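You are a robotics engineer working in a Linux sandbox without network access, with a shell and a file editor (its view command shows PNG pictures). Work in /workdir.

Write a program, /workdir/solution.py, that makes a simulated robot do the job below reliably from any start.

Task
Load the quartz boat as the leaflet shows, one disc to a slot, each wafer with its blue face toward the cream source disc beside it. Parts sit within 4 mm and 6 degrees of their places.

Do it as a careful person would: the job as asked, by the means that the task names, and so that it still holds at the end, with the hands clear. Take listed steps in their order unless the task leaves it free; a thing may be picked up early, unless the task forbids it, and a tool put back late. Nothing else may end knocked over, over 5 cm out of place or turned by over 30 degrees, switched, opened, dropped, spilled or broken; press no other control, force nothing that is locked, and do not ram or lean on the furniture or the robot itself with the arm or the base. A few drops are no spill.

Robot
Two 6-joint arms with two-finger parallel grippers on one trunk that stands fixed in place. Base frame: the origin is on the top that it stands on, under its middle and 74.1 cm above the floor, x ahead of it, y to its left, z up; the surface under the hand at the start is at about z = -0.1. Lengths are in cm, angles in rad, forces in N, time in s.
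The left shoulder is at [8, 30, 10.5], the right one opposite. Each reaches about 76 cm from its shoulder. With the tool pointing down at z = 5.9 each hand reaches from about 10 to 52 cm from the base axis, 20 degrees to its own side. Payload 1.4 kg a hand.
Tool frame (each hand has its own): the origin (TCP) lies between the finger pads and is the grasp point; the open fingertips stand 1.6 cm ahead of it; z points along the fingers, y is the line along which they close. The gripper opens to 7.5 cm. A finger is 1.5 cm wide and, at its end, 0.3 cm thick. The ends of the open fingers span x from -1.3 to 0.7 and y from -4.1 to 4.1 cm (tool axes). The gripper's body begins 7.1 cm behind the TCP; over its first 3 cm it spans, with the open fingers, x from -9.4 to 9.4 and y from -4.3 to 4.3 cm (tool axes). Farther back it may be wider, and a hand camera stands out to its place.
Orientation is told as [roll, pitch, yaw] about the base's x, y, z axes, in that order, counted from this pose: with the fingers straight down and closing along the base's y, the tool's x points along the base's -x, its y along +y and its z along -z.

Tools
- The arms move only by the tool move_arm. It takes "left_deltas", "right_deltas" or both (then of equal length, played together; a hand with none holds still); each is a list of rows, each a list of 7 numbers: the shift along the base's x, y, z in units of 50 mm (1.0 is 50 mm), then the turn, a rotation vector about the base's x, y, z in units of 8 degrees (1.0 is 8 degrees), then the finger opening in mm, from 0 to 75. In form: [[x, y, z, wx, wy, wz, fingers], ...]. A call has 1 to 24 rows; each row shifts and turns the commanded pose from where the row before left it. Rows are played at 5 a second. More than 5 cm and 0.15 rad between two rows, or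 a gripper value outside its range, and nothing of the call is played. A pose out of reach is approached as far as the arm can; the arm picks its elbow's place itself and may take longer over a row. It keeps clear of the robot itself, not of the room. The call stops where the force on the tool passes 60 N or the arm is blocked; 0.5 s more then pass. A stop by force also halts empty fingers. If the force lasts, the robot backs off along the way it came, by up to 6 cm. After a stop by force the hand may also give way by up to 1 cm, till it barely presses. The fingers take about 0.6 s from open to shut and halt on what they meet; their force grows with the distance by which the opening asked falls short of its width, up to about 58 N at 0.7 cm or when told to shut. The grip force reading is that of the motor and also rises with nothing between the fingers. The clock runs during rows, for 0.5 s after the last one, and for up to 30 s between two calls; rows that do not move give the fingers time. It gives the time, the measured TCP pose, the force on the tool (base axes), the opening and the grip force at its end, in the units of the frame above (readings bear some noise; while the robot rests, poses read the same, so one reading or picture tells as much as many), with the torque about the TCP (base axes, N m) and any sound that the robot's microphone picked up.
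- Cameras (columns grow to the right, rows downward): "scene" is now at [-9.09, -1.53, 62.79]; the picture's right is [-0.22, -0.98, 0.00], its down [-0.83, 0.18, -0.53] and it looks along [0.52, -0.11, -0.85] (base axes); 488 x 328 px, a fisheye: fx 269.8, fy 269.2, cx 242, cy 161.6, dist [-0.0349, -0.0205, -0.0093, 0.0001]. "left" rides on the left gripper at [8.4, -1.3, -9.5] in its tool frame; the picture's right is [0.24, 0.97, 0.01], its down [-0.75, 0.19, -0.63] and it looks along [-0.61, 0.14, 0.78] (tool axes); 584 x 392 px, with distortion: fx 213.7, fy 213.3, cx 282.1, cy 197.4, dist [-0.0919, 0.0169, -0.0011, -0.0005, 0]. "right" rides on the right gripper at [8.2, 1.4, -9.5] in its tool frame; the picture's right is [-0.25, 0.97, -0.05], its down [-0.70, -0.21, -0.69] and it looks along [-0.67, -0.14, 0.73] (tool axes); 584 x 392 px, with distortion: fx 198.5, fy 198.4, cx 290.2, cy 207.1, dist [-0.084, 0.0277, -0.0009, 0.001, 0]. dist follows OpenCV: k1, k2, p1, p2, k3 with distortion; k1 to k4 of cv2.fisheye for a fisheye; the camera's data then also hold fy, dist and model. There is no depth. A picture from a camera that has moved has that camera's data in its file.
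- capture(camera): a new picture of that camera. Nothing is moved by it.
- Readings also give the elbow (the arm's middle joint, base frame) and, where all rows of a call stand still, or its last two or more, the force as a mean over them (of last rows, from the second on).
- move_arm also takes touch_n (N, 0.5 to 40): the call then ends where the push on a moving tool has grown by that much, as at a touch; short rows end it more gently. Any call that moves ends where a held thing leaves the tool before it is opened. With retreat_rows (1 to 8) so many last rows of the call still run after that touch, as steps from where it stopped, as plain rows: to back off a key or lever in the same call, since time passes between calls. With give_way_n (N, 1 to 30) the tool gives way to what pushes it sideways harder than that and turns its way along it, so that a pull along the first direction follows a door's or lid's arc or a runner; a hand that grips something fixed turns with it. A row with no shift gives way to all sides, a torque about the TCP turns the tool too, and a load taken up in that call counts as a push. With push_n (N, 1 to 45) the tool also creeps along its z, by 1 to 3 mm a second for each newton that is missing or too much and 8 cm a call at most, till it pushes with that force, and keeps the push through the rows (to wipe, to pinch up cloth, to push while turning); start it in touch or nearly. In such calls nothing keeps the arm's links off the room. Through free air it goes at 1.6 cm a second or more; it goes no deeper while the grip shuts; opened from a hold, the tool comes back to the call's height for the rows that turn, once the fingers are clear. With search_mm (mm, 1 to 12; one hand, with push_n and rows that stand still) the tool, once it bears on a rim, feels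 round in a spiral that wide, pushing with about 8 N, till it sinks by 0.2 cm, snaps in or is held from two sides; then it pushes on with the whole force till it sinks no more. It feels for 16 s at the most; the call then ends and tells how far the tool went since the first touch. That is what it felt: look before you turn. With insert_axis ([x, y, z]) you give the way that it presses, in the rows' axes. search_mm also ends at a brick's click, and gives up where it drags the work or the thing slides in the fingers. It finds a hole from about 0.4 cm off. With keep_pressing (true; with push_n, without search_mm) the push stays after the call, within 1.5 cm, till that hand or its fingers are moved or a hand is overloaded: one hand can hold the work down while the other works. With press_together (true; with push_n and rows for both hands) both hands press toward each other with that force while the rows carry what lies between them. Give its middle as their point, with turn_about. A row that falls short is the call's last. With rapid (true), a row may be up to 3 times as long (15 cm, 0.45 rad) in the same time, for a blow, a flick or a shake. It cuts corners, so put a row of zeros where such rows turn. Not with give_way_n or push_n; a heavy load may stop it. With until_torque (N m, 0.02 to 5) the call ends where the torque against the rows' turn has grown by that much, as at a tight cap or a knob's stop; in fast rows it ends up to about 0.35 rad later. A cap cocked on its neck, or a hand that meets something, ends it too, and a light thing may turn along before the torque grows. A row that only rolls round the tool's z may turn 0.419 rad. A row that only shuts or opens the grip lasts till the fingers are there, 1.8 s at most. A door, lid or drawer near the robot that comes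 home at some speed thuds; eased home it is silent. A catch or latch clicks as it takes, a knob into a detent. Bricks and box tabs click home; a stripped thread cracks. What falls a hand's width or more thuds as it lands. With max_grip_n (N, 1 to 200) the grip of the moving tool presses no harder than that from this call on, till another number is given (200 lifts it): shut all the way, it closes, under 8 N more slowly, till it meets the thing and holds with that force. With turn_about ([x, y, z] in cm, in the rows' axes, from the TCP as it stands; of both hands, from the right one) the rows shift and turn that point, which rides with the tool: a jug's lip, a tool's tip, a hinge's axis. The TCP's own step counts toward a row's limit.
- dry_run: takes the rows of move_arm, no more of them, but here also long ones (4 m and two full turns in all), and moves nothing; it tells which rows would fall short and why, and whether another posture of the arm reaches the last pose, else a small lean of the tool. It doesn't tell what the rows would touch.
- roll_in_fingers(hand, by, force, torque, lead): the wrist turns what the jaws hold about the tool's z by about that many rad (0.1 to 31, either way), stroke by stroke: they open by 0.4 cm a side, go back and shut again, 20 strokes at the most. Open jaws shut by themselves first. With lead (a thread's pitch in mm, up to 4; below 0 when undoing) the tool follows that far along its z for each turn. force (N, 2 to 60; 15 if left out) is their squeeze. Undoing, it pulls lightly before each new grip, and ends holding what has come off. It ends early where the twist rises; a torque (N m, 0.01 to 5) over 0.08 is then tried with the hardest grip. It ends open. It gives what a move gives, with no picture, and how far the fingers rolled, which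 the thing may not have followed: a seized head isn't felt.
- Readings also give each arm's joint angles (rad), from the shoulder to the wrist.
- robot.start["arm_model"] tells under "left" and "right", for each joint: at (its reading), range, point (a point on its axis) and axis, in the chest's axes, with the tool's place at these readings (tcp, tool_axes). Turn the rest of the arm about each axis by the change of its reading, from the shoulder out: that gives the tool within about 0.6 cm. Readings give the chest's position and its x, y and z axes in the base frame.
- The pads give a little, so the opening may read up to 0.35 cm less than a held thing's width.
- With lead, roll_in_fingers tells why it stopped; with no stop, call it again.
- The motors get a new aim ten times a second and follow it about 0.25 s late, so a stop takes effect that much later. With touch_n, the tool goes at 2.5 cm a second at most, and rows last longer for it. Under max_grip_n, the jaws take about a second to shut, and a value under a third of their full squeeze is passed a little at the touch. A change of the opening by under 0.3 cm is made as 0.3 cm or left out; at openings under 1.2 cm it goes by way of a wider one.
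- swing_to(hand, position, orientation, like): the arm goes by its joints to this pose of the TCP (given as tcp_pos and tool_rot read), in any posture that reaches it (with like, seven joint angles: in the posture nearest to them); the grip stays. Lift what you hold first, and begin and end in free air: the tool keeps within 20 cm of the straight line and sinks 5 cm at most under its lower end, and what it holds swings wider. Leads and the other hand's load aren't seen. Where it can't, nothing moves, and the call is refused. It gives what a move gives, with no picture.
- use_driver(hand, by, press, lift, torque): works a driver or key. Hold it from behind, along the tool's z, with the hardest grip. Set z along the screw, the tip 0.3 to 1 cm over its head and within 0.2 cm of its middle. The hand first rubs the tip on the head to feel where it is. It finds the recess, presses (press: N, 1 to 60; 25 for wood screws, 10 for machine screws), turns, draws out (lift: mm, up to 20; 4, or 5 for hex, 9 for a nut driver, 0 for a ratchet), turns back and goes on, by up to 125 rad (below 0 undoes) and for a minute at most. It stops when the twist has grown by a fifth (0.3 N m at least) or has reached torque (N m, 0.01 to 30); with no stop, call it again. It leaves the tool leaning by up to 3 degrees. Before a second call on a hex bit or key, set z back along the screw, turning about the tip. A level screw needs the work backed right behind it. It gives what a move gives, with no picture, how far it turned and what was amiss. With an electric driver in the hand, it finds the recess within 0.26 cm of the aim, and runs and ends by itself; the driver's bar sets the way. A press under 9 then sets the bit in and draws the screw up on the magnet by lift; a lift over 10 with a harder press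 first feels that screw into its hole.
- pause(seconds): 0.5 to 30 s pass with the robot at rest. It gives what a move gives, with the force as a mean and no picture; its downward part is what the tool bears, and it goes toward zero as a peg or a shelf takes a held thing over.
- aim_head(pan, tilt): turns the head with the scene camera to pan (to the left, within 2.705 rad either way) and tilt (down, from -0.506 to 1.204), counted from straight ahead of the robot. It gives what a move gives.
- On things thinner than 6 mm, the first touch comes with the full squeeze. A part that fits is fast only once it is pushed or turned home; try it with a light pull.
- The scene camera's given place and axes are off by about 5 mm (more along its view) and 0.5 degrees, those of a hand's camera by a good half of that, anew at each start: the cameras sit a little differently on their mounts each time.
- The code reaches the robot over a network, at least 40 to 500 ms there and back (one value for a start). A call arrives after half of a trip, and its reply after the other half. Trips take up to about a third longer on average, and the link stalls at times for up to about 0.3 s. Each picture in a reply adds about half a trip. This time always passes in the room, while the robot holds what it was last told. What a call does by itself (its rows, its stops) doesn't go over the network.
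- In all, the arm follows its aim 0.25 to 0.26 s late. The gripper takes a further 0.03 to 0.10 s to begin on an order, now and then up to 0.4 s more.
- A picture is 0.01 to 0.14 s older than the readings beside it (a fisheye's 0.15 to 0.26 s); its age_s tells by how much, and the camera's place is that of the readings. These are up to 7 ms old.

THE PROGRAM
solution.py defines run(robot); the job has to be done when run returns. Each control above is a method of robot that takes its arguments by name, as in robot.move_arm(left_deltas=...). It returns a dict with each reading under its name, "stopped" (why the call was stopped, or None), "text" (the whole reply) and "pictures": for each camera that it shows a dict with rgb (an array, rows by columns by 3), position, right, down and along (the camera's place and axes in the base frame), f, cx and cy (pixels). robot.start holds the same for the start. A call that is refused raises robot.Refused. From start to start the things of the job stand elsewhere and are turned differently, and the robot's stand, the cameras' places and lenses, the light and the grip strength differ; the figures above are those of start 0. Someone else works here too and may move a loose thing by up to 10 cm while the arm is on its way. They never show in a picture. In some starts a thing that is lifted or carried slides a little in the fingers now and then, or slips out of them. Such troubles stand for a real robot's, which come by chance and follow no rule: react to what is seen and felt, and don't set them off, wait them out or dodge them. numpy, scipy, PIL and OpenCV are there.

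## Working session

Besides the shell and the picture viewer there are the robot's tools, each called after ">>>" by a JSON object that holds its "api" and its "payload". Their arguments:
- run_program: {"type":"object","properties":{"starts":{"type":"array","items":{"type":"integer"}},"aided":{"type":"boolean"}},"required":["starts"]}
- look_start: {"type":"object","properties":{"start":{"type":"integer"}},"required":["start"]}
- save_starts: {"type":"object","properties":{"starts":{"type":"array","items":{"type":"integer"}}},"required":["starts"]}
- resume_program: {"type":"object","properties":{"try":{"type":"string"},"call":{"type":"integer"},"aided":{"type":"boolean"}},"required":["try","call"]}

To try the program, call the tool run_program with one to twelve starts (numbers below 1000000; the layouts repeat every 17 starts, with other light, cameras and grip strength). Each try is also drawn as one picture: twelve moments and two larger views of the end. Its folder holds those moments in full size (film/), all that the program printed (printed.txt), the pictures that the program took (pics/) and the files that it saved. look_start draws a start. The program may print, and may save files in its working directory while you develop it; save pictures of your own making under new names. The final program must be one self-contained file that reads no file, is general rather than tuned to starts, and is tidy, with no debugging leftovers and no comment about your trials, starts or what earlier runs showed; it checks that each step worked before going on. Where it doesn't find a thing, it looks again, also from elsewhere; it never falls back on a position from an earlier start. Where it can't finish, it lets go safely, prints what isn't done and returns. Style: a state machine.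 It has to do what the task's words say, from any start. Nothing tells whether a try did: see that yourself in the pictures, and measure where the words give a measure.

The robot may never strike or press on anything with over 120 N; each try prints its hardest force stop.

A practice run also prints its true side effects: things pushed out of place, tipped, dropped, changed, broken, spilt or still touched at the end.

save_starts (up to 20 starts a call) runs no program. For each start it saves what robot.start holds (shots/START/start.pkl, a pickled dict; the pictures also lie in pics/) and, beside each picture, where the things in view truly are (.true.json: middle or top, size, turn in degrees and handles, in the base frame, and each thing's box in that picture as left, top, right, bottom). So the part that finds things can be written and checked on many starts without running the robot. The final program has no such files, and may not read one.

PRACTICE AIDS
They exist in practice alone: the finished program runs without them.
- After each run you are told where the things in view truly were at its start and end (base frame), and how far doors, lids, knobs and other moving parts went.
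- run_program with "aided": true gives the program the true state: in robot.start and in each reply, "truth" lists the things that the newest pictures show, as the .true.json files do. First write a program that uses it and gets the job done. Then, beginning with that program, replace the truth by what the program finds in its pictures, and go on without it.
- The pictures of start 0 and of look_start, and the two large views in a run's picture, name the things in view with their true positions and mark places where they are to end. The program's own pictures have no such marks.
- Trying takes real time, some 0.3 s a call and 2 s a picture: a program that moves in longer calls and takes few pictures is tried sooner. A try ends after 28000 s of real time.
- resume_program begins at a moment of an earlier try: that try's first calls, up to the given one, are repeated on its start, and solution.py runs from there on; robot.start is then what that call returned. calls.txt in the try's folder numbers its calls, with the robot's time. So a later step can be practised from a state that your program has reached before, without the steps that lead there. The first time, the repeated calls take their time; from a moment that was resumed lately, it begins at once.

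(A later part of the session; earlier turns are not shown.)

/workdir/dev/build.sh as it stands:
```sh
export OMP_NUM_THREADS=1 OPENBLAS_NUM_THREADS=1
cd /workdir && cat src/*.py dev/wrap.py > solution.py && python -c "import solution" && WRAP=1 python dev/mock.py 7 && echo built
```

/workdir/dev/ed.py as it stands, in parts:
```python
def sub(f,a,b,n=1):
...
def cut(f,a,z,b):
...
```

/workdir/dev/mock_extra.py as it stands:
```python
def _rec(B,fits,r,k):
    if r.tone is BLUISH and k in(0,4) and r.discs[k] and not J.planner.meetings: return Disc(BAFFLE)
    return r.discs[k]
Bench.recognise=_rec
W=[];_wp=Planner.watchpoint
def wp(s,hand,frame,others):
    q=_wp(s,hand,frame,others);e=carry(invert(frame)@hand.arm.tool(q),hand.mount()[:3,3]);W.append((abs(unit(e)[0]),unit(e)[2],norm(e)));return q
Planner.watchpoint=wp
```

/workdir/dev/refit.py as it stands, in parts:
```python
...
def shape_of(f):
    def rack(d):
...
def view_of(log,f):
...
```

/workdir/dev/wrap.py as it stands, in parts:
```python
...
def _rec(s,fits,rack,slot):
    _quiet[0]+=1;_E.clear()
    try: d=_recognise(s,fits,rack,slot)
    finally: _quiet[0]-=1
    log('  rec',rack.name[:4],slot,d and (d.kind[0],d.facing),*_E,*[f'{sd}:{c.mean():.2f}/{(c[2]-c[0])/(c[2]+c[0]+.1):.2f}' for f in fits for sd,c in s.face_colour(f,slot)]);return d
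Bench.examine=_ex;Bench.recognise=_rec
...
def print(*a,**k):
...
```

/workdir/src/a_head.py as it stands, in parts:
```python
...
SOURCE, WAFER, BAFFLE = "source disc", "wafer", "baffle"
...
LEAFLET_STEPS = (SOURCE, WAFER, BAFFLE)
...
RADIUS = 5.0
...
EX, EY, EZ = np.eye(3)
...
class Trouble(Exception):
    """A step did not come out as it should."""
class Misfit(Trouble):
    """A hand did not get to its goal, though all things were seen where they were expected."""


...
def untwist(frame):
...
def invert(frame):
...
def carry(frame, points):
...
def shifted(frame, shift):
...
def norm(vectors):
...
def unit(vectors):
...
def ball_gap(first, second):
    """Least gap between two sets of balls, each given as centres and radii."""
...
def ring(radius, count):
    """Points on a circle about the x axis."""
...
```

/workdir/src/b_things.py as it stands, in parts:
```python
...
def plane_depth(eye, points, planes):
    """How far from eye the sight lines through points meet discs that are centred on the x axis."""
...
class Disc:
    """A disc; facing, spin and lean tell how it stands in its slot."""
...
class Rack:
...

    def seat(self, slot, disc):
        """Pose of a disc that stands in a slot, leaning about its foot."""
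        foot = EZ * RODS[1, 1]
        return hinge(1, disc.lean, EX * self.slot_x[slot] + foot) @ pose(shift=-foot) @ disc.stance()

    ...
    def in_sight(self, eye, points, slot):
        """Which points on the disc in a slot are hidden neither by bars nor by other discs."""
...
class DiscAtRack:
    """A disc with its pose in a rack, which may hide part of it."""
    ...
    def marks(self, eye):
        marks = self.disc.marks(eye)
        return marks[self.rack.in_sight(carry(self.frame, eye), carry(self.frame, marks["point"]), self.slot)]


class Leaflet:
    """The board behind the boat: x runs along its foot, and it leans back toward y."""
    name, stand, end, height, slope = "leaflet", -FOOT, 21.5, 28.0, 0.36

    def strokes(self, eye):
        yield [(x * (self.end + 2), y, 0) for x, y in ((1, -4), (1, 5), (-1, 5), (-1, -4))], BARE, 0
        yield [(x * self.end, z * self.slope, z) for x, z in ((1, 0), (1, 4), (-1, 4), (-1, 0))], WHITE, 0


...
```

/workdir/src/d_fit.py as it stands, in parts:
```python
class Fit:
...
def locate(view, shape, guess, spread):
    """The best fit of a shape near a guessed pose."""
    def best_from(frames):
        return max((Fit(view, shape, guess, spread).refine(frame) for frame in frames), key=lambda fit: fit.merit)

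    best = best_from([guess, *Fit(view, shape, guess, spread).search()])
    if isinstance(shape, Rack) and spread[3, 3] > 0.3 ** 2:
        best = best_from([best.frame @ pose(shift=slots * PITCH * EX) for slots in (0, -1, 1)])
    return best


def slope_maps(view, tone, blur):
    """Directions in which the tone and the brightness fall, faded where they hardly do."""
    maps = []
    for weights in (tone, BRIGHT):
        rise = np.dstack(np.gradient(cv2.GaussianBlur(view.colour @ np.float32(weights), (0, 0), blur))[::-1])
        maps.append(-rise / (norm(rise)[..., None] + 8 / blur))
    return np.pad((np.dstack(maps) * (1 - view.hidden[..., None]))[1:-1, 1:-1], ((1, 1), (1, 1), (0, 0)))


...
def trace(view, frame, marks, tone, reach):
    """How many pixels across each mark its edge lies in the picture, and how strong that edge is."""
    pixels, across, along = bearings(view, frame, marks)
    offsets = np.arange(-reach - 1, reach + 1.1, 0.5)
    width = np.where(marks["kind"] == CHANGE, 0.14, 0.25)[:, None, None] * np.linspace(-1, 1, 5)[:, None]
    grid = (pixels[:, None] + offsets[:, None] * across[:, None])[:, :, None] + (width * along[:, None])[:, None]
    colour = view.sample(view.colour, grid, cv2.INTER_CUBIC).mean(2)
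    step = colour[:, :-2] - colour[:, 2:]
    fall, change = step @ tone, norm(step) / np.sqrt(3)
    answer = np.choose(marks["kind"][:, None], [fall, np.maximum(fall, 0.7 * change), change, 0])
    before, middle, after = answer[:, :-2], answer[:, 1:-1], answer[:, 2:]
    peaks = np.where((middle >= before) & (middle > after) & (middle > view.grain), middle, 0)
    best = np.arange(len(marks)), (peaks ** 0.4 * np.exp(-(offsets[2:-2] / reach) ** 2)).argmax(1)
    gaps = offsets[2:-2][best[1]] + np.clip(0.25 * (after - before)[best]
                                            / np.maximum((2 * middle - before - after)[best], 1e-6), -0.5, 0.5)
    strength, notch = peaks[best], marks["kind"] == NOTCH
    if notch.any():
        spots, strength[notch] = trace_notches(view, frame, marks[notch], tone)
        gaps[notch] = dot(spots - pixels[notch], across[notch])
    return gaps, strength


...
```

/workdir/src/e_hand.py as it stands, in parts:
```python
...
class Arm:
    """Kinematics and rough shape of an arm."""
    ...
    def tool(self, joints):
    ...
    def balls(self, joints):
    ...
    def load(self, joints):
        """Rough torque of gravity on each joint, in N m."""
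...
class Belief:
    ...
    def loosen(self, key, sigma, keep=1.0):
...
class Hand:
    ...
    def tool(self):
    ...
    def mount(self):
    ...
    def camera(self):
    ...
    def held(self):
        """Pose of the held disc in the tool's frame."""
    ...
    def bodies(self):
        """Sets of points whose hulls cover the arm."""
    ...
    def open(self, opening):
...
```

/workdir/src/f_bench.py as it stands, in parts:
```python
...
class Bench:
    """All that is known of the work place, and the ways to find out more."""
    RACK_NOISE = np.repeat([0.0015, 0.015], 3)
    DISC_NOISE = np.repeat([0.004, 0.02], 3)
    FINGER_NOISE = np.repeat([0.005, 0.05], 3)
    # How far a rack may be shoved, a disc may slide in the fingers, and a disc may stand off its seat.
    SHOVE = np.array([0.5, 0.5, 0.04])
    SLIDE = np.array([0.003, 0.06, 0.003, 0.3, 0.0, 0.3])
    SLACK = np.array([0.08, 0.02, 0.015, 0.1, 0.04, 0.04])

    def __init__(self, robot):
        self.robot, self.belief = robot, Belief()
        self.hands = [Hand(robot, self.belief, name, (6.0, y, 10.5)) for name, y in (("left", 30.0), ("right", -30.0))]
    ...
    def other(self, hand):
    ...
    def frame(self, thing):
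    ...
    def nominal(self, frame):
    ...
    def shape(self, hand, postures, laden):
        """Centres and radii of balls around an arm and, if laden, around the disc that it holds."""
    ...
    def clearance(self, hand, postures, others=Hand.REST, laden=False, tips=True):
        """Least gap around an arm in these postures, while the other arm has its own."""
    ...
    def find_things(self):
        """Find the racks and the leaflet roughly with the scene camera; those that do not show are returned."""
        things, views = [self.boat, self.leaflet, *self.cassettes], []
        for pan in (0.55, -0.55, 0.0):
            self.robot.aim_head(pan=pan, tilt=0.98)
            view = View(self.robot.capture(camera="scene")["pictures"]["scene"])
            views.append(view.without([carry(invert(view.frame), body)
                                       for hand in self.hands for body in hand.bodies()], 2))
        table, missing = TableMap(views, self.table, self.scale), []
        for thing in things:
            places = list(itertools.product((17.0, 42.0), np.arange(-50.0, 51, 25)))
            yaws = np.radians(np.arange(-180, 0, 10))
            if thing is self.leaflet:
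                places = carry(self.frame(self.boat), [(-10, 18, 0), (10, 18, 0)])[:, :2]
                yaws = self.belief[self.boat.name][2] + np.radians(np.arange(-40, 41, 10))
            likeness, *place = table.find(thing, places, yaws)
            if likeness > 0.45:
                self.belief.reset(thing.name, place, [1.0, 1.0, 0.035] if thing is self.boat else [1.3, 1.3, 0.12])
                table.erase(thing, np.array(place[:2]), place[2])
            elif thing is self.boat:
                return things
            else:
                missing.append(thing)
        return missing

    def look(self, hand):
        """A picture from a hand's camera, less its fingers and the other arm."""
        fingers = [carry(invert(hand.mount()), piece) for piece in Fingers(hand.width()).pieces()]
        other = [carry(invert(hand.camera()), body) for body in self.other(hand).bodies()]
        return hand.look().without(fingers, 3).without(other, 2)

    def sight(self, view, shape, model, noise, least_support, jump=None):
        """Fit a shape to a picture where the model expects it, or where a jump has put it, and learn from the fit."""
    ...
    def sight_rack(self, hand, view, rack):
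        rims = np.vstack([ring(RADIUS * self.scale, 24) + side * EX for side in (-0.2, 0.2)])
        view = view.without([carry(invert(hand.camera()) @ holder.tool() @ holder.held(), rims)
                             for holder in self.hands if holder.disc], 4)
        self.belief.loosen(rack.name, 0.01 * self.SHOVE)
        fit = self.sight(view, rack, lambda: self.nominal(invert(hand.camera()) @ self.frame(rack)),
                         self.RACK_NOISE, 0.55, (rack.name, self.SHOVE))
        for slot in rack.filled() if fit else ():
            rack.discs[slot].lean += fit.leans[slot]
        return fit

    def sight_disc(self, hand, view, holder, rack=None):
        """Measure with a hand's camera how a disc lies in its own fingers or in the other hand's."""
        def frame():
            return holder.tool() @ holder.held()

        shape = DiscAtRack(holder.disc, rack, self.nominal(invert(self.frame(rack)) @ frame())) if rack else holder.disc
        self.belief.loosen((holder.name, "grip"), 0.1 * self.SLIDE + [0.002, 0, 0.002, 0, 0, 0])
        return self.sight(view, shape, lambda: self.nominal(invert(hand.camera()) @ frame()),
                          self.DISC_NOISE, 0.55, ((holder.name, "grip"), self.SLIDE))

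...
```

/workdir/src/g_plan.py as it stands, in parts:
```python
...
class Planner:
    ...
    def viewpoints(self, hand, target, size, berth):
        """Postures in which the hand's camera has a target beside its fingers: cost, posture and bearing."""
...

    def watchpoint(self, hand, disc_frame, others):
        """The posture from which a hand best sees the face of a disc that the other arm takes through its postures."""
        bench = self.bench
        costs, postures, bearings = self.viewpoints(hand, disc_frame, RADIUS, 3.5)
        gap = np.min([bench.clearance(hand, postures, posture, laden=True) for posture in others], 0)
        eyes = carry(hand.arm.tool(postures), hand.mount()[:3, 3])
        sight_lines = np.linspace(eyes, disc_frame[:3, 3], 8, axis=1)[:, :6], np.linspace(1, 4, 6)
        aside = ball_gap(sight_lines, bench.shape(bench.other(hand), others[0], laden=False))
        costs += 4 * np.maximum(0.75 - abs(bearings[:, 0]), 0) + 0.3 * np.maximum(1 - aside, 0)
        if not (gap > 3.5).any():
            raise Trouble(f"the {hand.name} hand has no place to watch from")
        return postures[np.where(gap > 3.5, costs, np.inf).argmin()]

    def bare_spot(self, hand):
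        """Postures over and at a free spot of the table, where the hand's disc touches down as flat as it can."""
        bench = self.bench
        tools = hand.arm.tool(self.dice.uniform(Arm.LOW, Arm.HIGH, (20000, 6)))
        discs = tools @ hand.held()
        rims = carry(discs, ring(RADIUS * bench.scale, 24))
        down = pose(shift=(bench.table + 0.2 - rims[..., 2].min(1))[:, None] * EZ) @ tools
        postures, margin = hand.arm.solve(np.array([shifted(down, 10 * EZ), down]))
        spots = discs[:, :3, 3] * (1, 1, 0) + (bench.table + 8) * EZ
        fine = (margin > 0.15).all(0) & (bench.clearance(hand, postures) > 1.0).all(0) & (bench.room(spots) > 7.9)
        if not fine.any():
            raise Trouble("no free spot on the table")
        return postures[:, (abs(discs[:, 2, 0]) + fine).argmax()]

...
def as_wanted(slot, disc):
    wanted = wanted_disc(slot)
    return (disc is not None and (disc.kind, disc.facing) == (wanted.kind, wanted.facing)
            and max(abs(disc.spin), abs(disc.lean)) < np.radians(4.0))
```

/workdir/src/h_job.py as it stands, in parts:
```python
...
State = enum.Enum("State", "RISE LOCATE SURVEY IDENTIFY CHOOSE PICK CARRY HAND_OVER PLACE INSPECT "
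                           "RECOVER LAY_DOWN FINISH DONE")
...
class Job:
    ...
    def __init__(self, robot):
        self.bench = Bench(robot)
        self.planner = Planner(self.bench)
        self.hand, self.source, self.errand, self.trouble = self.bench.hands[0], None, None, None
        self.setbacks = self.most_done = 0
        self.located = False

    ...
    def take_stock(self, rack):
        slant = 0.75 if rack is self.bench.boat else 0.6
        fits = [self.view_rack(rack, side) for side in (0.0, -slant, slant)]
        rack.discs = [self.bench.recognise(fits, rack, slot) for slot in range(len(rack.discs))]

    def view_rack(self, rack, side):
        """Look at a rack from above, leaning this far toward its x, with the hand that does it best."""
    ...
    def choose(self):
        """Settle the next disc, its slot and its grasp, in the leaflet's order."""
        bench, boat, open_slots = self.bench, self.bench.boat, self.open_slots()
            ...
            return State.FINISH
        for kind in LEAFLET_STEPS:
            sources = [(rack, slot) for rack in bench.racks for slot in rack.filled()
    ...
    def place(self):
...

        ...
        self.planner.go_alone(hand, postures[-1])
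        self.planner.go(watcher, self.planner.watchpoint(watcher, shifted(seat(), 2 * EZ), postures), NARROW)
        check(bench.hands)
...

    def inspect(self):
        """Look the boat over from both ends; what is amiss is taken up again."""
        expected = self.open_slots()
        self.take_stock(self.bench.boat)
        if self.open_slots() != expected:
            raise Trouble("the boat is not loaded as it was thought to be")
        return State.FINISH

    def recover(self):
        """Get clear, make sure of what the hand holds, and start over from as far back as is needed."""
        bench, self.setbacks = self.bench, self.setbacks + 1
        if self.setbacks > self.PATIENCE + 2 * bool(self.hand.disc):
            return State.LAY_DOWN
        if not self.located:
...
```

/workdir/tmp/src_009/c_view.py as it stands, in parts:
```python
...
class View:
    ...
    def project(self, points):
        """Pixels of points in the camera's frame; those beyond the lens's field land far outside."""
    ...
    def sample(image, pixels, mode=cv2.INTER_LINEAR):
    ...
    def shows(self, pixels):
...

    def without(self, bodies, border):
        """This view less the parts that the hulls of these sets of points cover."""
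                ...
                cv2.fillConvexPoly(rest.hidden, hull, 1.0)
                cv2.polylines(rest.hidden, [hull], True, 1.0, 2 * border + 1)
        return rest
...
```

```bash
cd /workdir && export OMP_NUM_THREADS=1 OPENBLAS_NUM_THREADS=1; rm -rf tmp/src_011; cp -r src tmp/src_011; cat dev/ed.py; cat > tmp/e.py <<'E'
exec(open('dev/ed.py').read())
sub('src/b_things.py','''        return marks[self.rack.in_sight(carry(self.frame, eye), carry(self.frame, marks["point"]), self.slot)]
''','''        return marks[self.rack.in_sight(carry(self.frame, eye), carry(self.frame, marks["point"]), self.slot)]

    def rivals(self, eye):
        """Short stretches of the rack's other outlines, which might be taken for this disc's."""
        marks = self.rack.marks(carry(self.frame, eye))
        marks = marks[marks["slot"] != self.slot]
        return carry(invert(self.frame), marks["point"][:, None] + marks["along"][:, None] * [[-0.4], [0.4]])
''')
sub('src/d_fit.py','''    best = best_from([guess, *Fit''','''    if isinstance(shape, DiscAtRack):
        view = view.without(carry(guess, shape.rivals(invert(guess)[:3, 3])), 1)
    best = best_from([guess, *Fit''')
sub('src/d_fit.py','''    best = np.arange(len(marks)),''','''    peaks *= view.shows(grid[:, 2:-2, 2])
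    best = np.arange(len(marks)),''')
E
python tmp/e.py; cat > dev/t_riv.py <<'E'
exec(open('dev/refit.py').read().split("if __name__")[0])
for run in sys.argv[1:]:
    log=load(run);F=pickle.load(open(glob.glob(f'runs/{run}')[0]+'/fits.pkl','rb'));last=None
    for f in F:
        if f['exam'] or 'rack' not in f['shape']: continue
        g=f['guesses'][0]
        if abs(unit(invert(g)[:3,3])[0])<.3: continue
        n=locate(view_of(log,f),shape_of(f),g,f['spread'])
        d=lambda fr:' '.join(f'{x:.2f}' for x in untwist(invert(g)@fr)[[0,4,5]]*[57.3,1,1])
        if norm((n.frame-f['frame'])[:3,3])>.06 or n.count<25 or n.support<.7: print(f['call'],'J' if f['call']==last else ' ',f['name'][:3],f"{f['count']} {f['support']:.2f} {f['merit']:.0f} [{d(f['frame'])}] -> {n.count} {n.support:.2f} {n.merit:.0f} [{d(n.frame)}]")
        last=f['call']
E
python dev/t_riv.py 011_start12 011_start30
```

```text
def sub(f,a,b,n=1):
    f='/workdir/src/'+f+'.py' if '/' not in f else f;s=open(f).read();assert s.count(a)>=1 and (n!=1 or s.count(a)==1),(f,a[:60],s.count(a));open(f,'w').write(s.replace(a,b))
def cut(f,a,z,b):
    f='/workdir/src/'+f+'.py' if '/' not in f else f;s=open(f).read();i=s.index(a);j=s.index(z,i+1) if z else len(s);open(f,'w').write(s[:i]+b+s[j:])
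240   waf 47 0.98 46 [-0.05 -0.04 0.00] -> 22 1.00 22 [-0.05 -0.04 -0.00]
323   waf 45 0.96 43 [0.12 0.02 0.02] -> 23 1.00 23 [0.09 0.02 0.02]
326   waf 40 0.93 37 [-0.01 -0.01 0.02] -> 21 1.00 21 [0.00 -0.00 0.02]
387   waf 32 0.62 5 [-1.09 -0.17 0.15] -> 16 0.94 15 [-0.00 -0.00 0.01]
387 J waf 37 0.70 25 [-0.80 -0.25 0.18] -> 19 1.00 19 [-1.14 0.00 0.02]
391   waf 28 0.56 14 [-0.30 -0.06 0.06] -> 14 0.88 11 [0.26 0.06 -0.01]
391 J waf 39 0.78 29 [-3.03 -0.26 0.34] -> 25 0.96 23 [1.47 0.23 -0.18]
395   waf 30 0.59 14 [-1.87 0.03 -0.17] -> 27 0.93 14 [0.79 0.11 -0.26]
398   waf 38 0.73 15 [2.26 -0.14 0.13] -> 14 1.00 14 [-0.06 -0.02 -0.01]
398 J waf 46 0.88 38 [5.18 -0.17 0.18] -> 14 1.00 14 [-0.10 -0.02 -0.01]
401   waf 37 0.73 26 [-0.85 -0.01 -0.03] -> 10 1.00 10 [-0.08 0.00 -0.03]
401 J waf 39 0.76 29 [-3.06 -0.17 0.24] -> 11 1.00 11 [0.71 0.09 -0.16]
412   waf 40 0.98 38 [-0.12 0.01 0.06] -> 22 1.00 21 [-0.52 -0.01 0.04]
480   waf 48 0.94 44 [-0.45 -0.06 -0.02] -> 0 0.00 -inf [-0.00 0.00 0.00]
483   waf 35 0.74 26 [0.05 -0.01 -0.02] -> 0 0.00 -inf [-0.00 0.00 0.00]
483 J waf 38 0.79 30 [-1.45 -0.09 -0.08] -> 0 0.00 -inf [-0.00 0.00 0.00]
491   waf 41 0.91 37 [0.15 0.04 -0.01] -> 23 0.88 20 [0.10 0.03 -0.02]
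563 J waf 83 0.86 69 [-2.10 0.03 0.13] -> 38 0.97 37 [0.04 0.03 0.06]
724   waf 46 0.85 39 [-0.48 -0.02 0.03] -> 0 0.00 -inf [-0.00 -0.00 -0.00]
281   waf 40 0.98 38 [-0.92 0.05 0.01] -> 23 1.00 22 [-0.95 0.04 0.00]
378   waf 52 0.93 46 [-0.03 -0.04 -0.09] -> 30 0.71 16 [-0.34 -0.03 0.16]
385   waf 47 0.98 46 [0.10 -0.00 -0.03] -> 0 0.00 -inf [-0.00 -0.00 0.00]
441   waf 48 0.89 40 [0.20 -0.04 -0.12] -> 20 0.91 18 [-0.29 0.03 0.01]
446   waf 44 0.96 41 [-0.33 -0.03 -0.05] -> 0 0.00 -inf [-0.00 0.00 0.00]
449   waf 30 0.77 21 [-0.29 -0.20 -0.29] -> 23 1.00 18 [-1.71 0.24 0.41]
449 J waf 28 0.74 20 [-1.23 -0.18 -0.31] -> 23 1.00 22 [-1.66 0.16 0.43]
454   waf 10 0.22 1 [-0.08 -0.08 -0.02] -> 1 0.04 -0 [-0.03 -0.02 -0.02]
454 J waf 39 0.95 31 [-1.38 0.36 0.75] -> 21 0.68 4 [-0.59 0.51 0.92]
551   baf 93 0.82 68 [-0.19 0.01 -0.11] -> 43 0.81 33 [-0.18 -0.03 -0.05]
551 J baf 103 0.90 85 [-0.38 0.02 -0.12] -> 43 0.86 36 [-0.32 -0.03 -0.06]
556   baf 104 0.90 86 [-0.11 0.02 -0.07] -> 46 0.88 39 [-0.07 -0.03 -0.02]
561   baf 97 0.88 81 [-0.09 -0.00 -0.05] -> 53 0.84 44 [-0.04 -0.04 0.01]
```

```bash
cd /workdir && export OMP_NUM_THREADS=1 OPENBLAS_NUM_THREADS=1; cat > tmp/e.py <<'E'
exec(open('dev/ed.py').read())
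cut('b_things','    def rivals','\n\nclass Leaflet','''    def rivals(self, eye):
        """Short stretches of the outlines that show behind the disc and might be taken for its rim."""
        marks = self.rack.marks(carry(self.frame, eye))
        stretches = carry(invert(self.frame), marks["point"][:, None] + marks["along"][:, None] * [[-0.4], [0.4]])
        middle = stretches.mean(1)
        return stretches[(middle[:, 0] * np.sign(eye[0]) < -0.5) & np.isinf(plane_depth(eye, middle, np.zeros(1)))]
''')
sub('c_view','def without(self, bodies, border):','def without(self, bodies, line_width):')
sub('c_view','2 * border + 1)','line_width)')
sub('d_fit','shape.rivals(invert(guess)[:3, 3])), 1)','shape.rivals(invert(guess)[:3, 3])), 2)')
sub('f_bench','for body in hand.bodies()], 2))','for body in hand.bodies()], 5))')
sub('f_bench','without(fingers, 3).without(other, 2)','without(fingers, 7).without(other, 5)')
sub('f_bench','if holder.disc], 4)','if holder.disc], 9)')
E
python tmp/e.py; grep -n "without(" src/*.py | wc -l;  python dev/t_riv.py 011_start12 011_start30
```

```text
5
387   waf 32 0.62 5 [-1.09 -0.17 0.15] -> 30 0.91 27 [-0.02 -0.02 0.04]
387 J waf 37 0.70 25 [-0.80 -0.25 0.18] -> 31 0.89 27 [-0.00 -0.02 0.05]
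391   waf 28 0.56 14 [-0.30 -0.06 0.06] -> 31 0.63 12 [1.01 0.16 -0.07]
391 J waf 39 0.78 29 [-3.03 -0.26 0.34] -> 40 0.78 31 [0.76 0.22 -0.14]
395   waf 30 0.59 14 [-1.87 0.03 -0.17] -> 43 0.83 24 [0.41 0.12 -0.26]
398   waf 38 0.73 15 [2.26 -0.14 0.13] -> 31 0.97 30 [-0.11 -0.02 0.00]
398 J waf 46 0.88 38 [5.18 -0.17 0.18] -> 31 0.97 30 [-0.38 -0.03 -0.00]
401 J waf 39 0.76 29 [-3.06 -0.17 0.24] -> 32 0.86 27 [-2.79 0.05 -0.10]
483 J waf 38 0.79 30 [-1.45 -0.09 -0.08] -> 30 0.88 26 [0.32 0.00 -0.02]
563 J waf 83 0.86 69 [-2.10 0.03 0.13] -> 70 0.99 68 [0.87 0.04 0.02]
454   waf 10 0.22 1 [-0.08 -0.08 -0.02] -> 10 0.24 1 [-0.09 -0.08 -0.03]
454 J waf 39 0.95 31 [-1.38 0.36 0.75] -> 32 0.71 17 [1.24 -0.19 -0.83]
```

```bash
cd /workdir && export OMP_NUM_THREADS=1 OPENBLAS_NUM_THREADS=1; cat > tmp/e.py <<'E'
exec(open('dev/ed.py').read())
sub('f_bench','''    DISC_NOISE = np.repeat([0.004, 0.02], 3)
''','''    FACE_ON_NOISE = np.repeat([0.004, 0.02], 3)
    EDGE_ON_NOISE = np.array([0.04, 0.004, 0.004, 0.02, 0.25, 0.25])
''')
cut('f_bench','        shape = DiscAtRack(holder.disc','XXXX' and None,'''        def model():
            return self.nominal(invert(hand.camera()) @ frame())

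        shape = DiscAtRack(holder.disc, rack, self.nominal(invert(self.frame(rack)) @ frame())) if rack else holder.disc
        grip = holder.name, "grip"
        self.belief.loosen(grip, 0.1 * self.SLIDE + [0.002, 0, 0.002, 0, 0, 0])
        if squareness(model()) > 0.3:
            return self.sight(view, shape, model, self.FACE_ON_NOISE, 0.55, (grip, self.SLIDE))
        return (self.sight(view, shape, model, self.EDGE_ON_NOISE, 0.55)
                or self.sight(view, shape, model, self.EDGE_ON_NOISE, 0.55, (grip, self.SLIDE)))

    def examine(self, fit, slot, disc):
        """How well a picture of a rack bears out a disc in a slot, the spin that it shows, and that spin's weight."""
        seat = fit.shape.seat(slot, disc)
        own = locate(fit.view, DiscAtRack(disc, fit.shape, seat, slot), fit.frame @ seat, np.diag(self.SLACK ** 2))
        spin = disc.spin + disc.facing * untwist(invert(own.guess) @ own.frame)[0]
        return own.support, spin, min(squareness(own.guess), 0.5) ** 4 / own.spread[0, 0] + 1e-9

    @staticmethod
    def face_colour(fit, slot):
        """How well a picture shows a face of a slot's disc, which face, and its colour as a share of white."""
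        view, rack, eye = fit.view, fit.shape, invert(fit.frame)[:3, 3]
        face = np.vstack([ring(radius, 48) for radius in (3.6, 4.0, 4.4)])
        points = face[face[:, 2] > -1] + rack.slot_x[slot] * EX
        pixels = view.project(carry(fit.frame, points))
        square = abs(unit(eye - points)[:, 0])
        seen = rack.in_sight(eye, points, slot) & view.shows(pixels) & (square > 0.25)
        if seen.sum() >= 4:
            white = np.percentile(view.colour[::4, ::4], 90, (0, 1))
            colour = np.median(view.sample(view.colour, pixels[seen]), 0) / white
            yield norm((square / norm(eye - points))[seen]), int(np.sign(eye[0] - points[0, 0])), tuple(colour)

    def recognise(self, fits, rack, slot):
        """The disc that several pictures of a rack show in a slot, or None."""
        faces = {side: colour for _, side, colour in sorted(face for fit in fits for face in self.face_colour(fit, slot))}
        if not faces:
            raise Trouble(f"slot {slot + 1} of the {rack.name} is out of sight")
        blueness, side = max(((blue - red) / (blue + red + 0.1), side) for side, (red, _, blue) in faces.items())
        light = np.mean(list(faces.values())) > 0.36
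        disc = Disc(WAFER, side) if blueness > 0.24 else Disc(SOURCE if light else BAFFLE)
        disc.lean = rack.discs[slot].lean if rack.discs[slot] else 0.0
        support, spin, weight = np.array([self.examine(fit, slot, disc) for fit in fits]).T
        disc.spin = np.average(spin, weights=weight) if disc.kind == WAFER else 0.0
        return disc if np.median(support) > 0.55 else None
''')
sub('d_fit','''def slope_maps(''','''def squareness(frame):
    """How squarely a camera looks at the face of a disc that has this pose in it, from 0 to 1."""
    return abs(unit(frame[:3, 3]) @ frame[:3, 0])


def slope_maps(''')
cut('g_plan','    def watchpoint','    def bare_spot','''    def watchpoint(self, hand, others):
        """The posture from which a hand best sees the face of a disc that the other arm takes through its postures."""
        bench, holder = self.bench, self.bench.other(hand)
        first, last = holder.arm.tool(others[[0, -1]]) @ holder.held()
        costs, postures, bearings = self.viewpoints(hand, shifted(first, 2 * EZ), RADIUS, 3.5)
        gap = np.min([bench.clearance(hand, postures, posture, laden=True) for posture in others], 0)
        eyes = carry(hand.arm.tool(postures), hand.mount()[:3, 3])
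        to_first = np.linspace(eyes, first[:3, 3] + 2 * EZ, 8, axis=1)[:, :6], np.linspace(1, 4, 6)
        to_last = np.linspace(eyes, last[:3, 3], 8, axis=1), np.linspace(0, RADIUS, 8)
        tips = hand.arm.balls(postures)[:, Arm.TIPS:], Arm.RADII[Arm.TIPS:]
        costs += 4 * np.maximum(0.75 - abs(bearings[:, 0]), 0)
        costs += 0.3 * np.maximum(1 - ball_gap(to_first, bench.shape(holder, others[0], laden=False)), 0)
        costs += 0.1 * np.maximum(-ball_gap(to_last, tips), 0)
        if not (gap > 3.5).any():
            raise Trouble(f"the {hand.name} hand has no place to watch from")
        return postures[np.where(gap > 3.5, costs, np.inf).argmin()]

''')
sub('g_plan','np.radians(4.0))','np.radians(3.5))')
sub('h_job','self.planner.watchpoint(watcher, shifted(seat(), 2 * EZ), postures)','self.planner.watchpoint(watcher, postures)')
sub('h_job','''        slant = 0.75 if rack is self.bench.boat else 0.6
        fits = [self.view_rack(rack, side) for side in (0.0, -slant, slant)]
''','''        sides = (-0.25, -0.75, 0.25, 0.75) if rack is self.bench.boat else (0.0, -0.6, 0.6)
        fits = [self.view_rack(rack, side) for side in sides]
''')
sub('h_job','self.setbacks = self.most_done = 0','self.setbacks = self.most_done = self.step = 0')
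sub('h_job','for kind in LEAFLET_STEPS:','for kind in LEAFLET_STEPS[:self.step + 1]:')
cut('h_job','    def inspect','    def recover','''    def inspect(self):
        """Look the boat over from both ends after each step of the leaflet; what is amiss is taken up again."""
        boat = self.bench.boat
        kinds, open_slots = boat.kinds(), self.open_slots()
        self.take_stock(boat)
        if boat.kinds() != kinds:
            raise Trouble("the boat does not hold the discs that were put in")
        if not set(self.open_slots()) <= set(open_slots):
            raise Misfit("a disc does not stand as the leaflet shows")
        self.step += 1
        return State.CHOOSE if self.step < len(LEAFLET_STEPS) else State.FINISH

''')
sub('b_things','''    def seat(self, slot, disc):''','''    def kinds(self):
        return [disc and disc.kind for disc in self.discs]

    def seat(self, slot, disc):''')
sub('a_head','"""A hand did not get to its goal, though all things were seen where they were expected."""','"""A hand or a disc did not get to its goal, though all things were seen where they were expected."""')
sub('dev/wrap.py',"*[f'{sd}:{c.mean():.2f}/{(c[2]-c[0])/(c[2]+c[0]+.1):.2f}' for f in fits for sd,c in s.face_colour(f,slot)]","*[f'{sd}:{np.mean(c):.2f}/{(c[2]-c[0])/(c[2]+c[0]+.1):.2f}' for w,sd,c in sorted((x for f in fits for x in s.face_colour(f,slot)),reverse=True)],f'spin {np.degrees(d.spin):.1f}' if d and d.kind==WAFER else ''")
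E
python tmp/e.py; sed -i 's/def wp(s,hand,frame,others):/def wp(s,hand,others):/; s/q=_wp(s,hand,frame,others);/q=_wp(s,hand,others);o=s.bench.other(hand);frame=o.arm.tool(others[0])@o.held();/' dev/mock_extra.py; sh dev/build.sh; python dev/mock.py 3 14
```

```text
The boat is loaded as the leaflet shows.
built
The boat is loaded as the leaflet shows.
3 11 950 323 226 (0.11, 2) 23 [ 0.75  0.5  25.94] [ 0.87  0.5  25.94]
The boat is loaded as the leaflet shows.
14 11 855 289 216 (-0.01, 20) 23 [ 0.74  0.5  21.95] [ 0.87  0.51 25.94]
```

```bash
cd /workdir && ls runs/011_start14 | head -20; cat runs/011_start14/printed.txt | cut -c1-600; df -h . | tail -1; du -sh runs
```

```text
calls.txt
film
film.png
fits.pkl
log.pkl
log.txt
pics
printed.txt
solution.py
The boat is loaded as the leaflet shows.
/dev/vda        252G  2.7G   79G   4% /
1.3G	runs
```

>>> {"api": "run_program", "payload": {"starts": [114,131,47,62]}}

```text
start 114: the program ran to its end; ended at 1293 s after 634 calls; force stops 0; side effects: none; picture: runs/012_start114/film.png
truly, at the start (base frame, cm): carbide baffle middle [36.1, -22.9, 6.0], turned -36.0 degrees; device wafer middle [24.4, 29.4, 5.9], turned 3.0 degrees; source disc middle [37.3, -21.1, 6.0], turned -36.0 degrees; device wafer middle [24.3, 31.6, 5.9], turned 3.0 degrees; device wafer middle [24.1, 33.7, 5.9], turned 3.0 degrees; source disc middle [38.6, -19.4, 6.0], turned -36.0 degrees; device wafer middle [24.0, 35.9, 5.9], turned 3.0 degrees; device wafer middle [23.9, 38.0, 5.9], turned 3.0 degrees; source disc middle [39.8, -17.6, 6.0], turned -36.0 degrees; device wafer middle [23.8, 40.1, 5.9], turned 3.0 degrees; carbide baffle middle [41.1, -15.9, 6.0], turned -36.0 degrees; transfer cassette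 middle [38.6, -19.4, 2.3], turned -126.0 degrees; transfer cassette middle [24.1, 34.8, 2.3], turned -87.0 degrees; wafer carrier middle [62.0, -44.1, 0.6], turned -85.0 degrees; quartz boat middle [28.3, 9.4, 3.1], turned -88.0 degrees; leaflet middle [53.4, 18.4, 12.2], turned -94.0 degrees
truly, at the end (base frame, cm): carbide baffle middle [28.6, 0.3, 6.8], turned -180.0 degrees; device wafer middle [28.5, 2.5, 6.7], turned -178.0 degrees; source disc middle [28.3, 11.0, 6.8], turned 2.0 degrees; device wafer middle [28.3, 8.9, 6.7], turned -178.0 degrees; device wafer middle [28.1, 15.3, 6.7], turned -178.0 degrees; source disc middle [28.5, 4.7, 6.8], turned 2.0 degrees; device wafer middle [28.0, 19.6, 6.7], turned 2.0 degrees; device wafer middle [28.2, 13.2, 6.7], turned 2.0 degrees; source disc middle [28.0, 17.5, 6.8], turned 2.0 degrees; device wafer middle [28.4, 6.8, 6.7], turned 2.0 degrees; carbide baffle middle [27.9, 21.7, 6.8], turned 2.0 degrees; leaflet middle [53.4, 18.4, 12.2], turned -94.0 degrees; transfer cassette middle [38.5, -19.5, 2.3], turned -126.0 degrees; transfer cassette middle [24.1, 34.8, 2.3], turned -87.0 degrees
The boat is loaded as the leaflet shows.

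start 131: the program ran to its end; ended at 1303 s after 636 calls; force stops 0; side effects: none; picture: runs/012_start131/film.png
truly, at the start (base frame, cm): carbide baffle middle [36.1, -22.9, 6.0], turned -36.0 degrees; device wafer middle [24.4, 29.4, 5.9], turned 3.0 degrees; source disc middle [37.3, -21.1, 6.0], turned -36.0 degrees; device wafer middle [24.3, 31.6, 5.9], turned 3.0 degrees; device wafer middle [24.1, 33.7, 5.9], turned 3.0 degrees; source disc middle [38.6, -19.4, 6.0], turned -36.0 degrees; device wafer middle [24.0, 35.9, 5.9], turned 3.0 degrees; device wafer middle [23.9, 38.0, 5.9], turned 3.0 degrees; source disc middle [39.8, -17.6, 6.0], turned -36.0 degrees; device wafer middle [23.8, 40.1, 5.9], turned 3.0 degrees; carbide baffle middle [41.1, -15.9, 6.0], turned -36.0 degrees; transfer cassette middle [38.6, -19.4, 2.3], turned -126.0 degrees; transfer cassette middle [24.1, 34.8, 2.3], turned -87.0 degrees; wafer carrier middle [62.0, -44.1, 0.6], turned -85.0 degrees; quartz boat middle [28.3, 9.4, 3.1], turned -88.0 degrees; leaflet middle [53.4, 18.4, 12.2], turned -94.0 degrees
truly, at the end (base frame, cm): carbide baffle middle [28.6, 0.3, 6.8], turned -174.0 degrees; device wafer middle [28.3, 8.9, 6.7], turned -178.0 degrees; source disc middle [28.3, 11.0, 6.8], turned 2.0 degrees; device wafer middle [28.5, 2.5, 6.7], turned -178.0 degrees; device wafer middle [28.1, 15.2, 6.7], turned -178.0 degrees; source disc middle [28.5, 4.6, 6.8], turned 2.0 degrees; device wafer middle [28.0, 19.5, 6.7], turned 2.0 degrees; device wafer middle [28.2, 13.2, 6.7], turned 2.0 degrees; source disc middle [28.1, 17.4, 6.8], turned 2.0 degrees; device wafer middle [28.4, 6.7, 6.7], turned 2.0 degrees; carbide baffle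 middle [27.9, 21.8, 6.8], turned 2.0 degrees; leaflet middle [53.4, 18.4, 12.2], turned -94.0 degrees
The boat is loaded as the leaflet shows.

start 47: the program ran to its end; ended at 2174 s after 969 calls; force stops 0; side effects: none; picture: runs/012_start47/film.png
truly, at the start (base frame, cm): carbide baffle middle [32.8, -42.6, 5.8], turned -2.0 degrees; device wafer middle [40.7, 12.2, 5.7], turned 3.0 degrees; source disc middle [32.8, -40.5, 5.8], turned -2.0 degrees; device wafer middle [40.6, 14.3, 5.7], turned 3.0 degrees; device wafer middle [40.5, 16.3, 5.7], turned 3.0 degrees; source disc middle [32.9, -38.5, 5.8], turned -2.0 degrees; device wafer middle [40.4, 18.4, 5.7], turned 3.0 degrees; device wafer middle [40.3, 20.4, 5.7], turned 3.0 degrees; source disc middle [33.0, -36.4, 5.8], turned -2.0 degrees; device wafer middle [40.2, 22.5, 5.7], turned 3.0 degrees; carbide baffle middle [33.1, -34.3, 5.8], turned -2.0 degrees; transfer cassette middle [32.9, -38.5, 2.2], turned -92.0 degrees; transfer cassette middle [40.4, 17.3, 2.2], turned -87.0 degrees; quartz boat middle [28.6, -9.5, 3.0], turned -105.0 degrees; leaflet middle [56.3, -4.2, 12.5], turned -110.0 degrees; swab tub middle [77.7, 39.0, 6.3], turned -153.0 degrees
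truly, at the end (base frame, cm): carbide baffle middle [32.7, -42.6, 5.8], turned -2.0 degrees; device wafer middle [40.7, 12.2, 5.7], turned 3.0 degrees; source disc middle [27.4, -13.9, 6.6], turned 165.0 degrees; device wafer middle [31.2, 0.1, 6.5], turned -15.0 degrees; device wafer middle [28.0, -11.8, 6.5], turned -15.0 degrees; source disc middle [29.0, -7.9, 6.6], turned 164.0 degrees; device wafer middle [29.6, -5.9, 6.5], turned -15.0 degrees; device wafer middle [26.9, -15.9, 6.5], turned 165.0 degrees; source disc middle [30.6, -1.9, 6.6], turned -15.0 degrees; device wafer middle [28.5, -9.9, 6.5], turned 165.0 degrees; carbide baffle middle [33.1, -34.3, 5.8], turned -2.0 degrees; transfer cassette middle [32.9, -38.5, 2.2], turned -92.0 degrees
Setback in PICK: the wafer does not show in the left hand
The wafer is no longer in the left hand.
Setback in PICK: the white cassette is not where it was
Setback in PICK: the white cassette is not where it was
Setback in HAND_OVER: the right hand has missed the wafer
Setback in PICK: the white cassette is not where it was
Setback in IDENTIFY: the white cassette is not where it was
Setback in IDENTIFY: the white cassette is not where it was
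Setback in IDENTIFY: the white cassette is not where it was
Setback in IDENTIFY: the white cassette is not where it was
Setback in IDENTIFY: the white cassette is not where it was
Setback in IDENTIFY: the white cassette is not where it was
Setback in IDENTIFY: the white cassette is not where it was
Not done: slot 1 of the boat does not hold its baffle as the leaflet shows.
Not done: slot 4 of the boat does not hold its wafer as the leaflet shows.
Not done: slot 7 of the boat does not hold its wafer as the leaflet shows.
Not done: slot 11 of the boat does not hold its baffle as the leaflet shows.

start 62: the program ran to its end; ended at 1213 s after 706 calls; force stops 0; side effects: none; picture: runs/012_start62/film.png
truly, at the start (base frame, cm): carbide baffle middle [46.8, -37.8, 5.6], turned 23.0 degrees; device wafer middle [35.9, 14.7, 5.4], turned 31.0 degrees; source disc middle [46.0, -35.9, 5.6], turned 23.0 degrees; device wafer middle [34.8, 16.5, 5.4], turned 31.0 degrees; device wafer middle [33.7, 18.4, 5.4], turned 31.0 degrees; source disc middle [45.2, -33.9, 5.6], turned 23.0 degrees; device wafer middle [32.6, 20.2, 5.4], turned 31.0 degrees; device wafer middle [31.5, 22.0, 5.4], turned 31.0 degrees; source disc middle [44.3, -32.0, 5.6], turned 23.0 degrees; device wafer middle [30.4, 23.8, 5.4], turned 31.0 degrees; carbide baffle middle [43.5, -30.0, 5.6], turned 23.0 degrees; transfer cassette middle [45.2, -33.9, 1.9], turned -67.0 degrees; transfer cassette middle [33.2, 19.3, 1.9], turned -59.0 degrees; quartz boat middle [34.5, -5.7, 2.6], turned -85.0 degrees; leaflet middle [62.9, -8.3, 12.4], turned -89.0 degrees; swab tub middle [64.8, 57.9, 6.4], turned -120.0 degrees
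truly, at the end (base frame, cm): carbide baffle middle [35.3, -14.7, 6.3], turned 5.0 degrees; device wafer middle [34.8, -8.4, 6.2], turned 5.0 degrees; source disc middle [33.8, 2.2, 6.3], turned 5.0 degrees; device wafer middle [33.6, 4.3, 6.2], turned 5.0 degrees; device wafer middle [34.2, -2.0, 6.2], turned 5.0 degrees; source disc middle [35.0, -10.5, 6.4], turned 5.0 degrees; device wafer middle [34.0, 0.1, 6.2], turned -175.0 degrees; device wafer middle [35.2, -12.6, 6.2], turned -175.0 degrees; source disc middle [34.4, -4.1, 6.4], turned 5.0 degrees; device wafer middle [34.6, -6.2, 6.2], turned -175.0 degrees; carbide baffle middle [33.5, 6.5, 6.3], turned 5.0 degrees; transfer cassette middle [45.0, -33.8, 1.9], turned -66.0 degrees; transfer cassette middle [33.1, 19.3, 1.9], turned -59.0 degrees
Setback in PLACE: the right hand does not line up
Setback in PICK: the right hand does not line up
Setback in PICK: the right hand does not line up
The boat is loaded as the leaflet shows.
```

```bash
cd /workdir && export OMP_NUM_THREADS=1 OPENBLAS_NUM_THREADS=1; python dev/rep.py '012*' | cut -c1-330 | grep -v "IDENTIFY\|Not done"; grep "==" runs/012_start47/log.txt | grep -v "CARRY\|CHOOSE" | sed -n 5,50p | cut -c1-60 | tr '\n' ';'
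```

```text
012_start114 lag (0.76, 4, 537) F 10 calls 635
   low:  | jumps: 189.oth 563.oth 565.own
012_start131 lag (0.65, 7, 544) F 9 calls 637
   low: pick.own.D .64@298 plac.own .00@135 | jumps: 303.oth 370.own 568.own 588.own
012_start47 lag (0.71, 2, 531) F 6 calls 970
   low: iden .01@666,.01@716,.01@769 pick.own .51@618,.54@419,.55@314 pick.own.D .00@213,.46@210 plac.own .60@601,.64@598 plac.own.D .64@293,.65@300 plac.oth .65@479 plac.oth.D .64@133 reco.D .00@218,.03@220,.39@216 hand.oth.D .55@576 | jumps: 66 159.own 188.oth 243 340 450
    213 PRINT Setback in PICK: the wafer does not show in the left hand
    220 PRINT The wafer is no longer in the left hand.
    314 PRINT Setback in PICK: the white cassette is not where it was
    419 PRINT Setback in PICK: the white cassette is not where it was
    577 PRINT Setback in HAND_OVER: the right hand has missed the wafer
    618 PRINT Setback in PICK: the white cassette is not where it was
012_start62 lag (1.21, 5, 555) F 11 calls 707
   low:  | jumps: 291.oth.D 399.oth 410.oth 419.own 471.own 595.own
    555 PRINT Setback in PLACE: the right hand does not line up
    597 PRINT Setback in PICK: the right hand does not line up
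    605 PRINT Setback in PICK: the right hand does not line up
71 == PICK right 78 ('blue cassette', 1) -> 2;88 == PLACE right 78 ('blue cassette', 1) -> 2;111 == PICK right 78 ('blue cassette', 2) -> 5;128 == PLACE right 78 ('blue cassette', 2) -> 5;149 == PICK right 76 ('blue cassette', 3) -> 8;165 == PLACE right 76 ('blue cassette', 3) -> 8;188 == INSPECT;199 == PICK left 78 ('white cassette', 0) -> 7;213 == RECOVER;220 == LOCATE;226 == SURVEY;226 == IDENTIFY;253 == PICK left 79 ('white cassette', 0) -> 6;269 == HAND_OVER left 79 ('white cassette', 0) -> 6;282 == PLACE right 133 ('white cassette', 0) -> 6;307 == PICK left 78 ('white cassette', 1) -> 7;314 == RECOVER;316 == LOCATE;322 == SURVEY;322 == IDENTIFY;351 == PICK left 80 ('white cassette', 1) -> 9;367 == HAND_OVER left 80 ('white cassette', 1) -> 9;383 == PLACE right 133 ('white cassette', 1) -> 9;412 == PICK left 78 ('white cassette', 2) -> 7;419 == RECOVER;421 == LOCATE;427 == SURVEY;427 == IDENTIFY;455 == PICK left 77 ('white cassette', 2) -> 4;475 == PLACE left 77 ('white cassette', 2) -> 4;501 == PICK left 78 ('white cassette', 3) -> 7;518 == PLACE left 78 ('white cassette', 3) -> 7;546 == PICK left 79 ('white cassette', 4) -> 3;564 == HAND_OVER left 79 ('white cassette', 4) -> 3;577 == RECOVER;587 == PLACE left 79 ('white cassette', 4) -> 1;608 == PICK left 79 ('white cassette', 5) -> 3;618 == RECOVER;621 == LOCATE;647 == SURVEY;647 == IDENTIFY;670 == RECOVER;671 == LOCATE;697 == SURVEY;697 == IDENTIFY;720 == RECOVER;
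```

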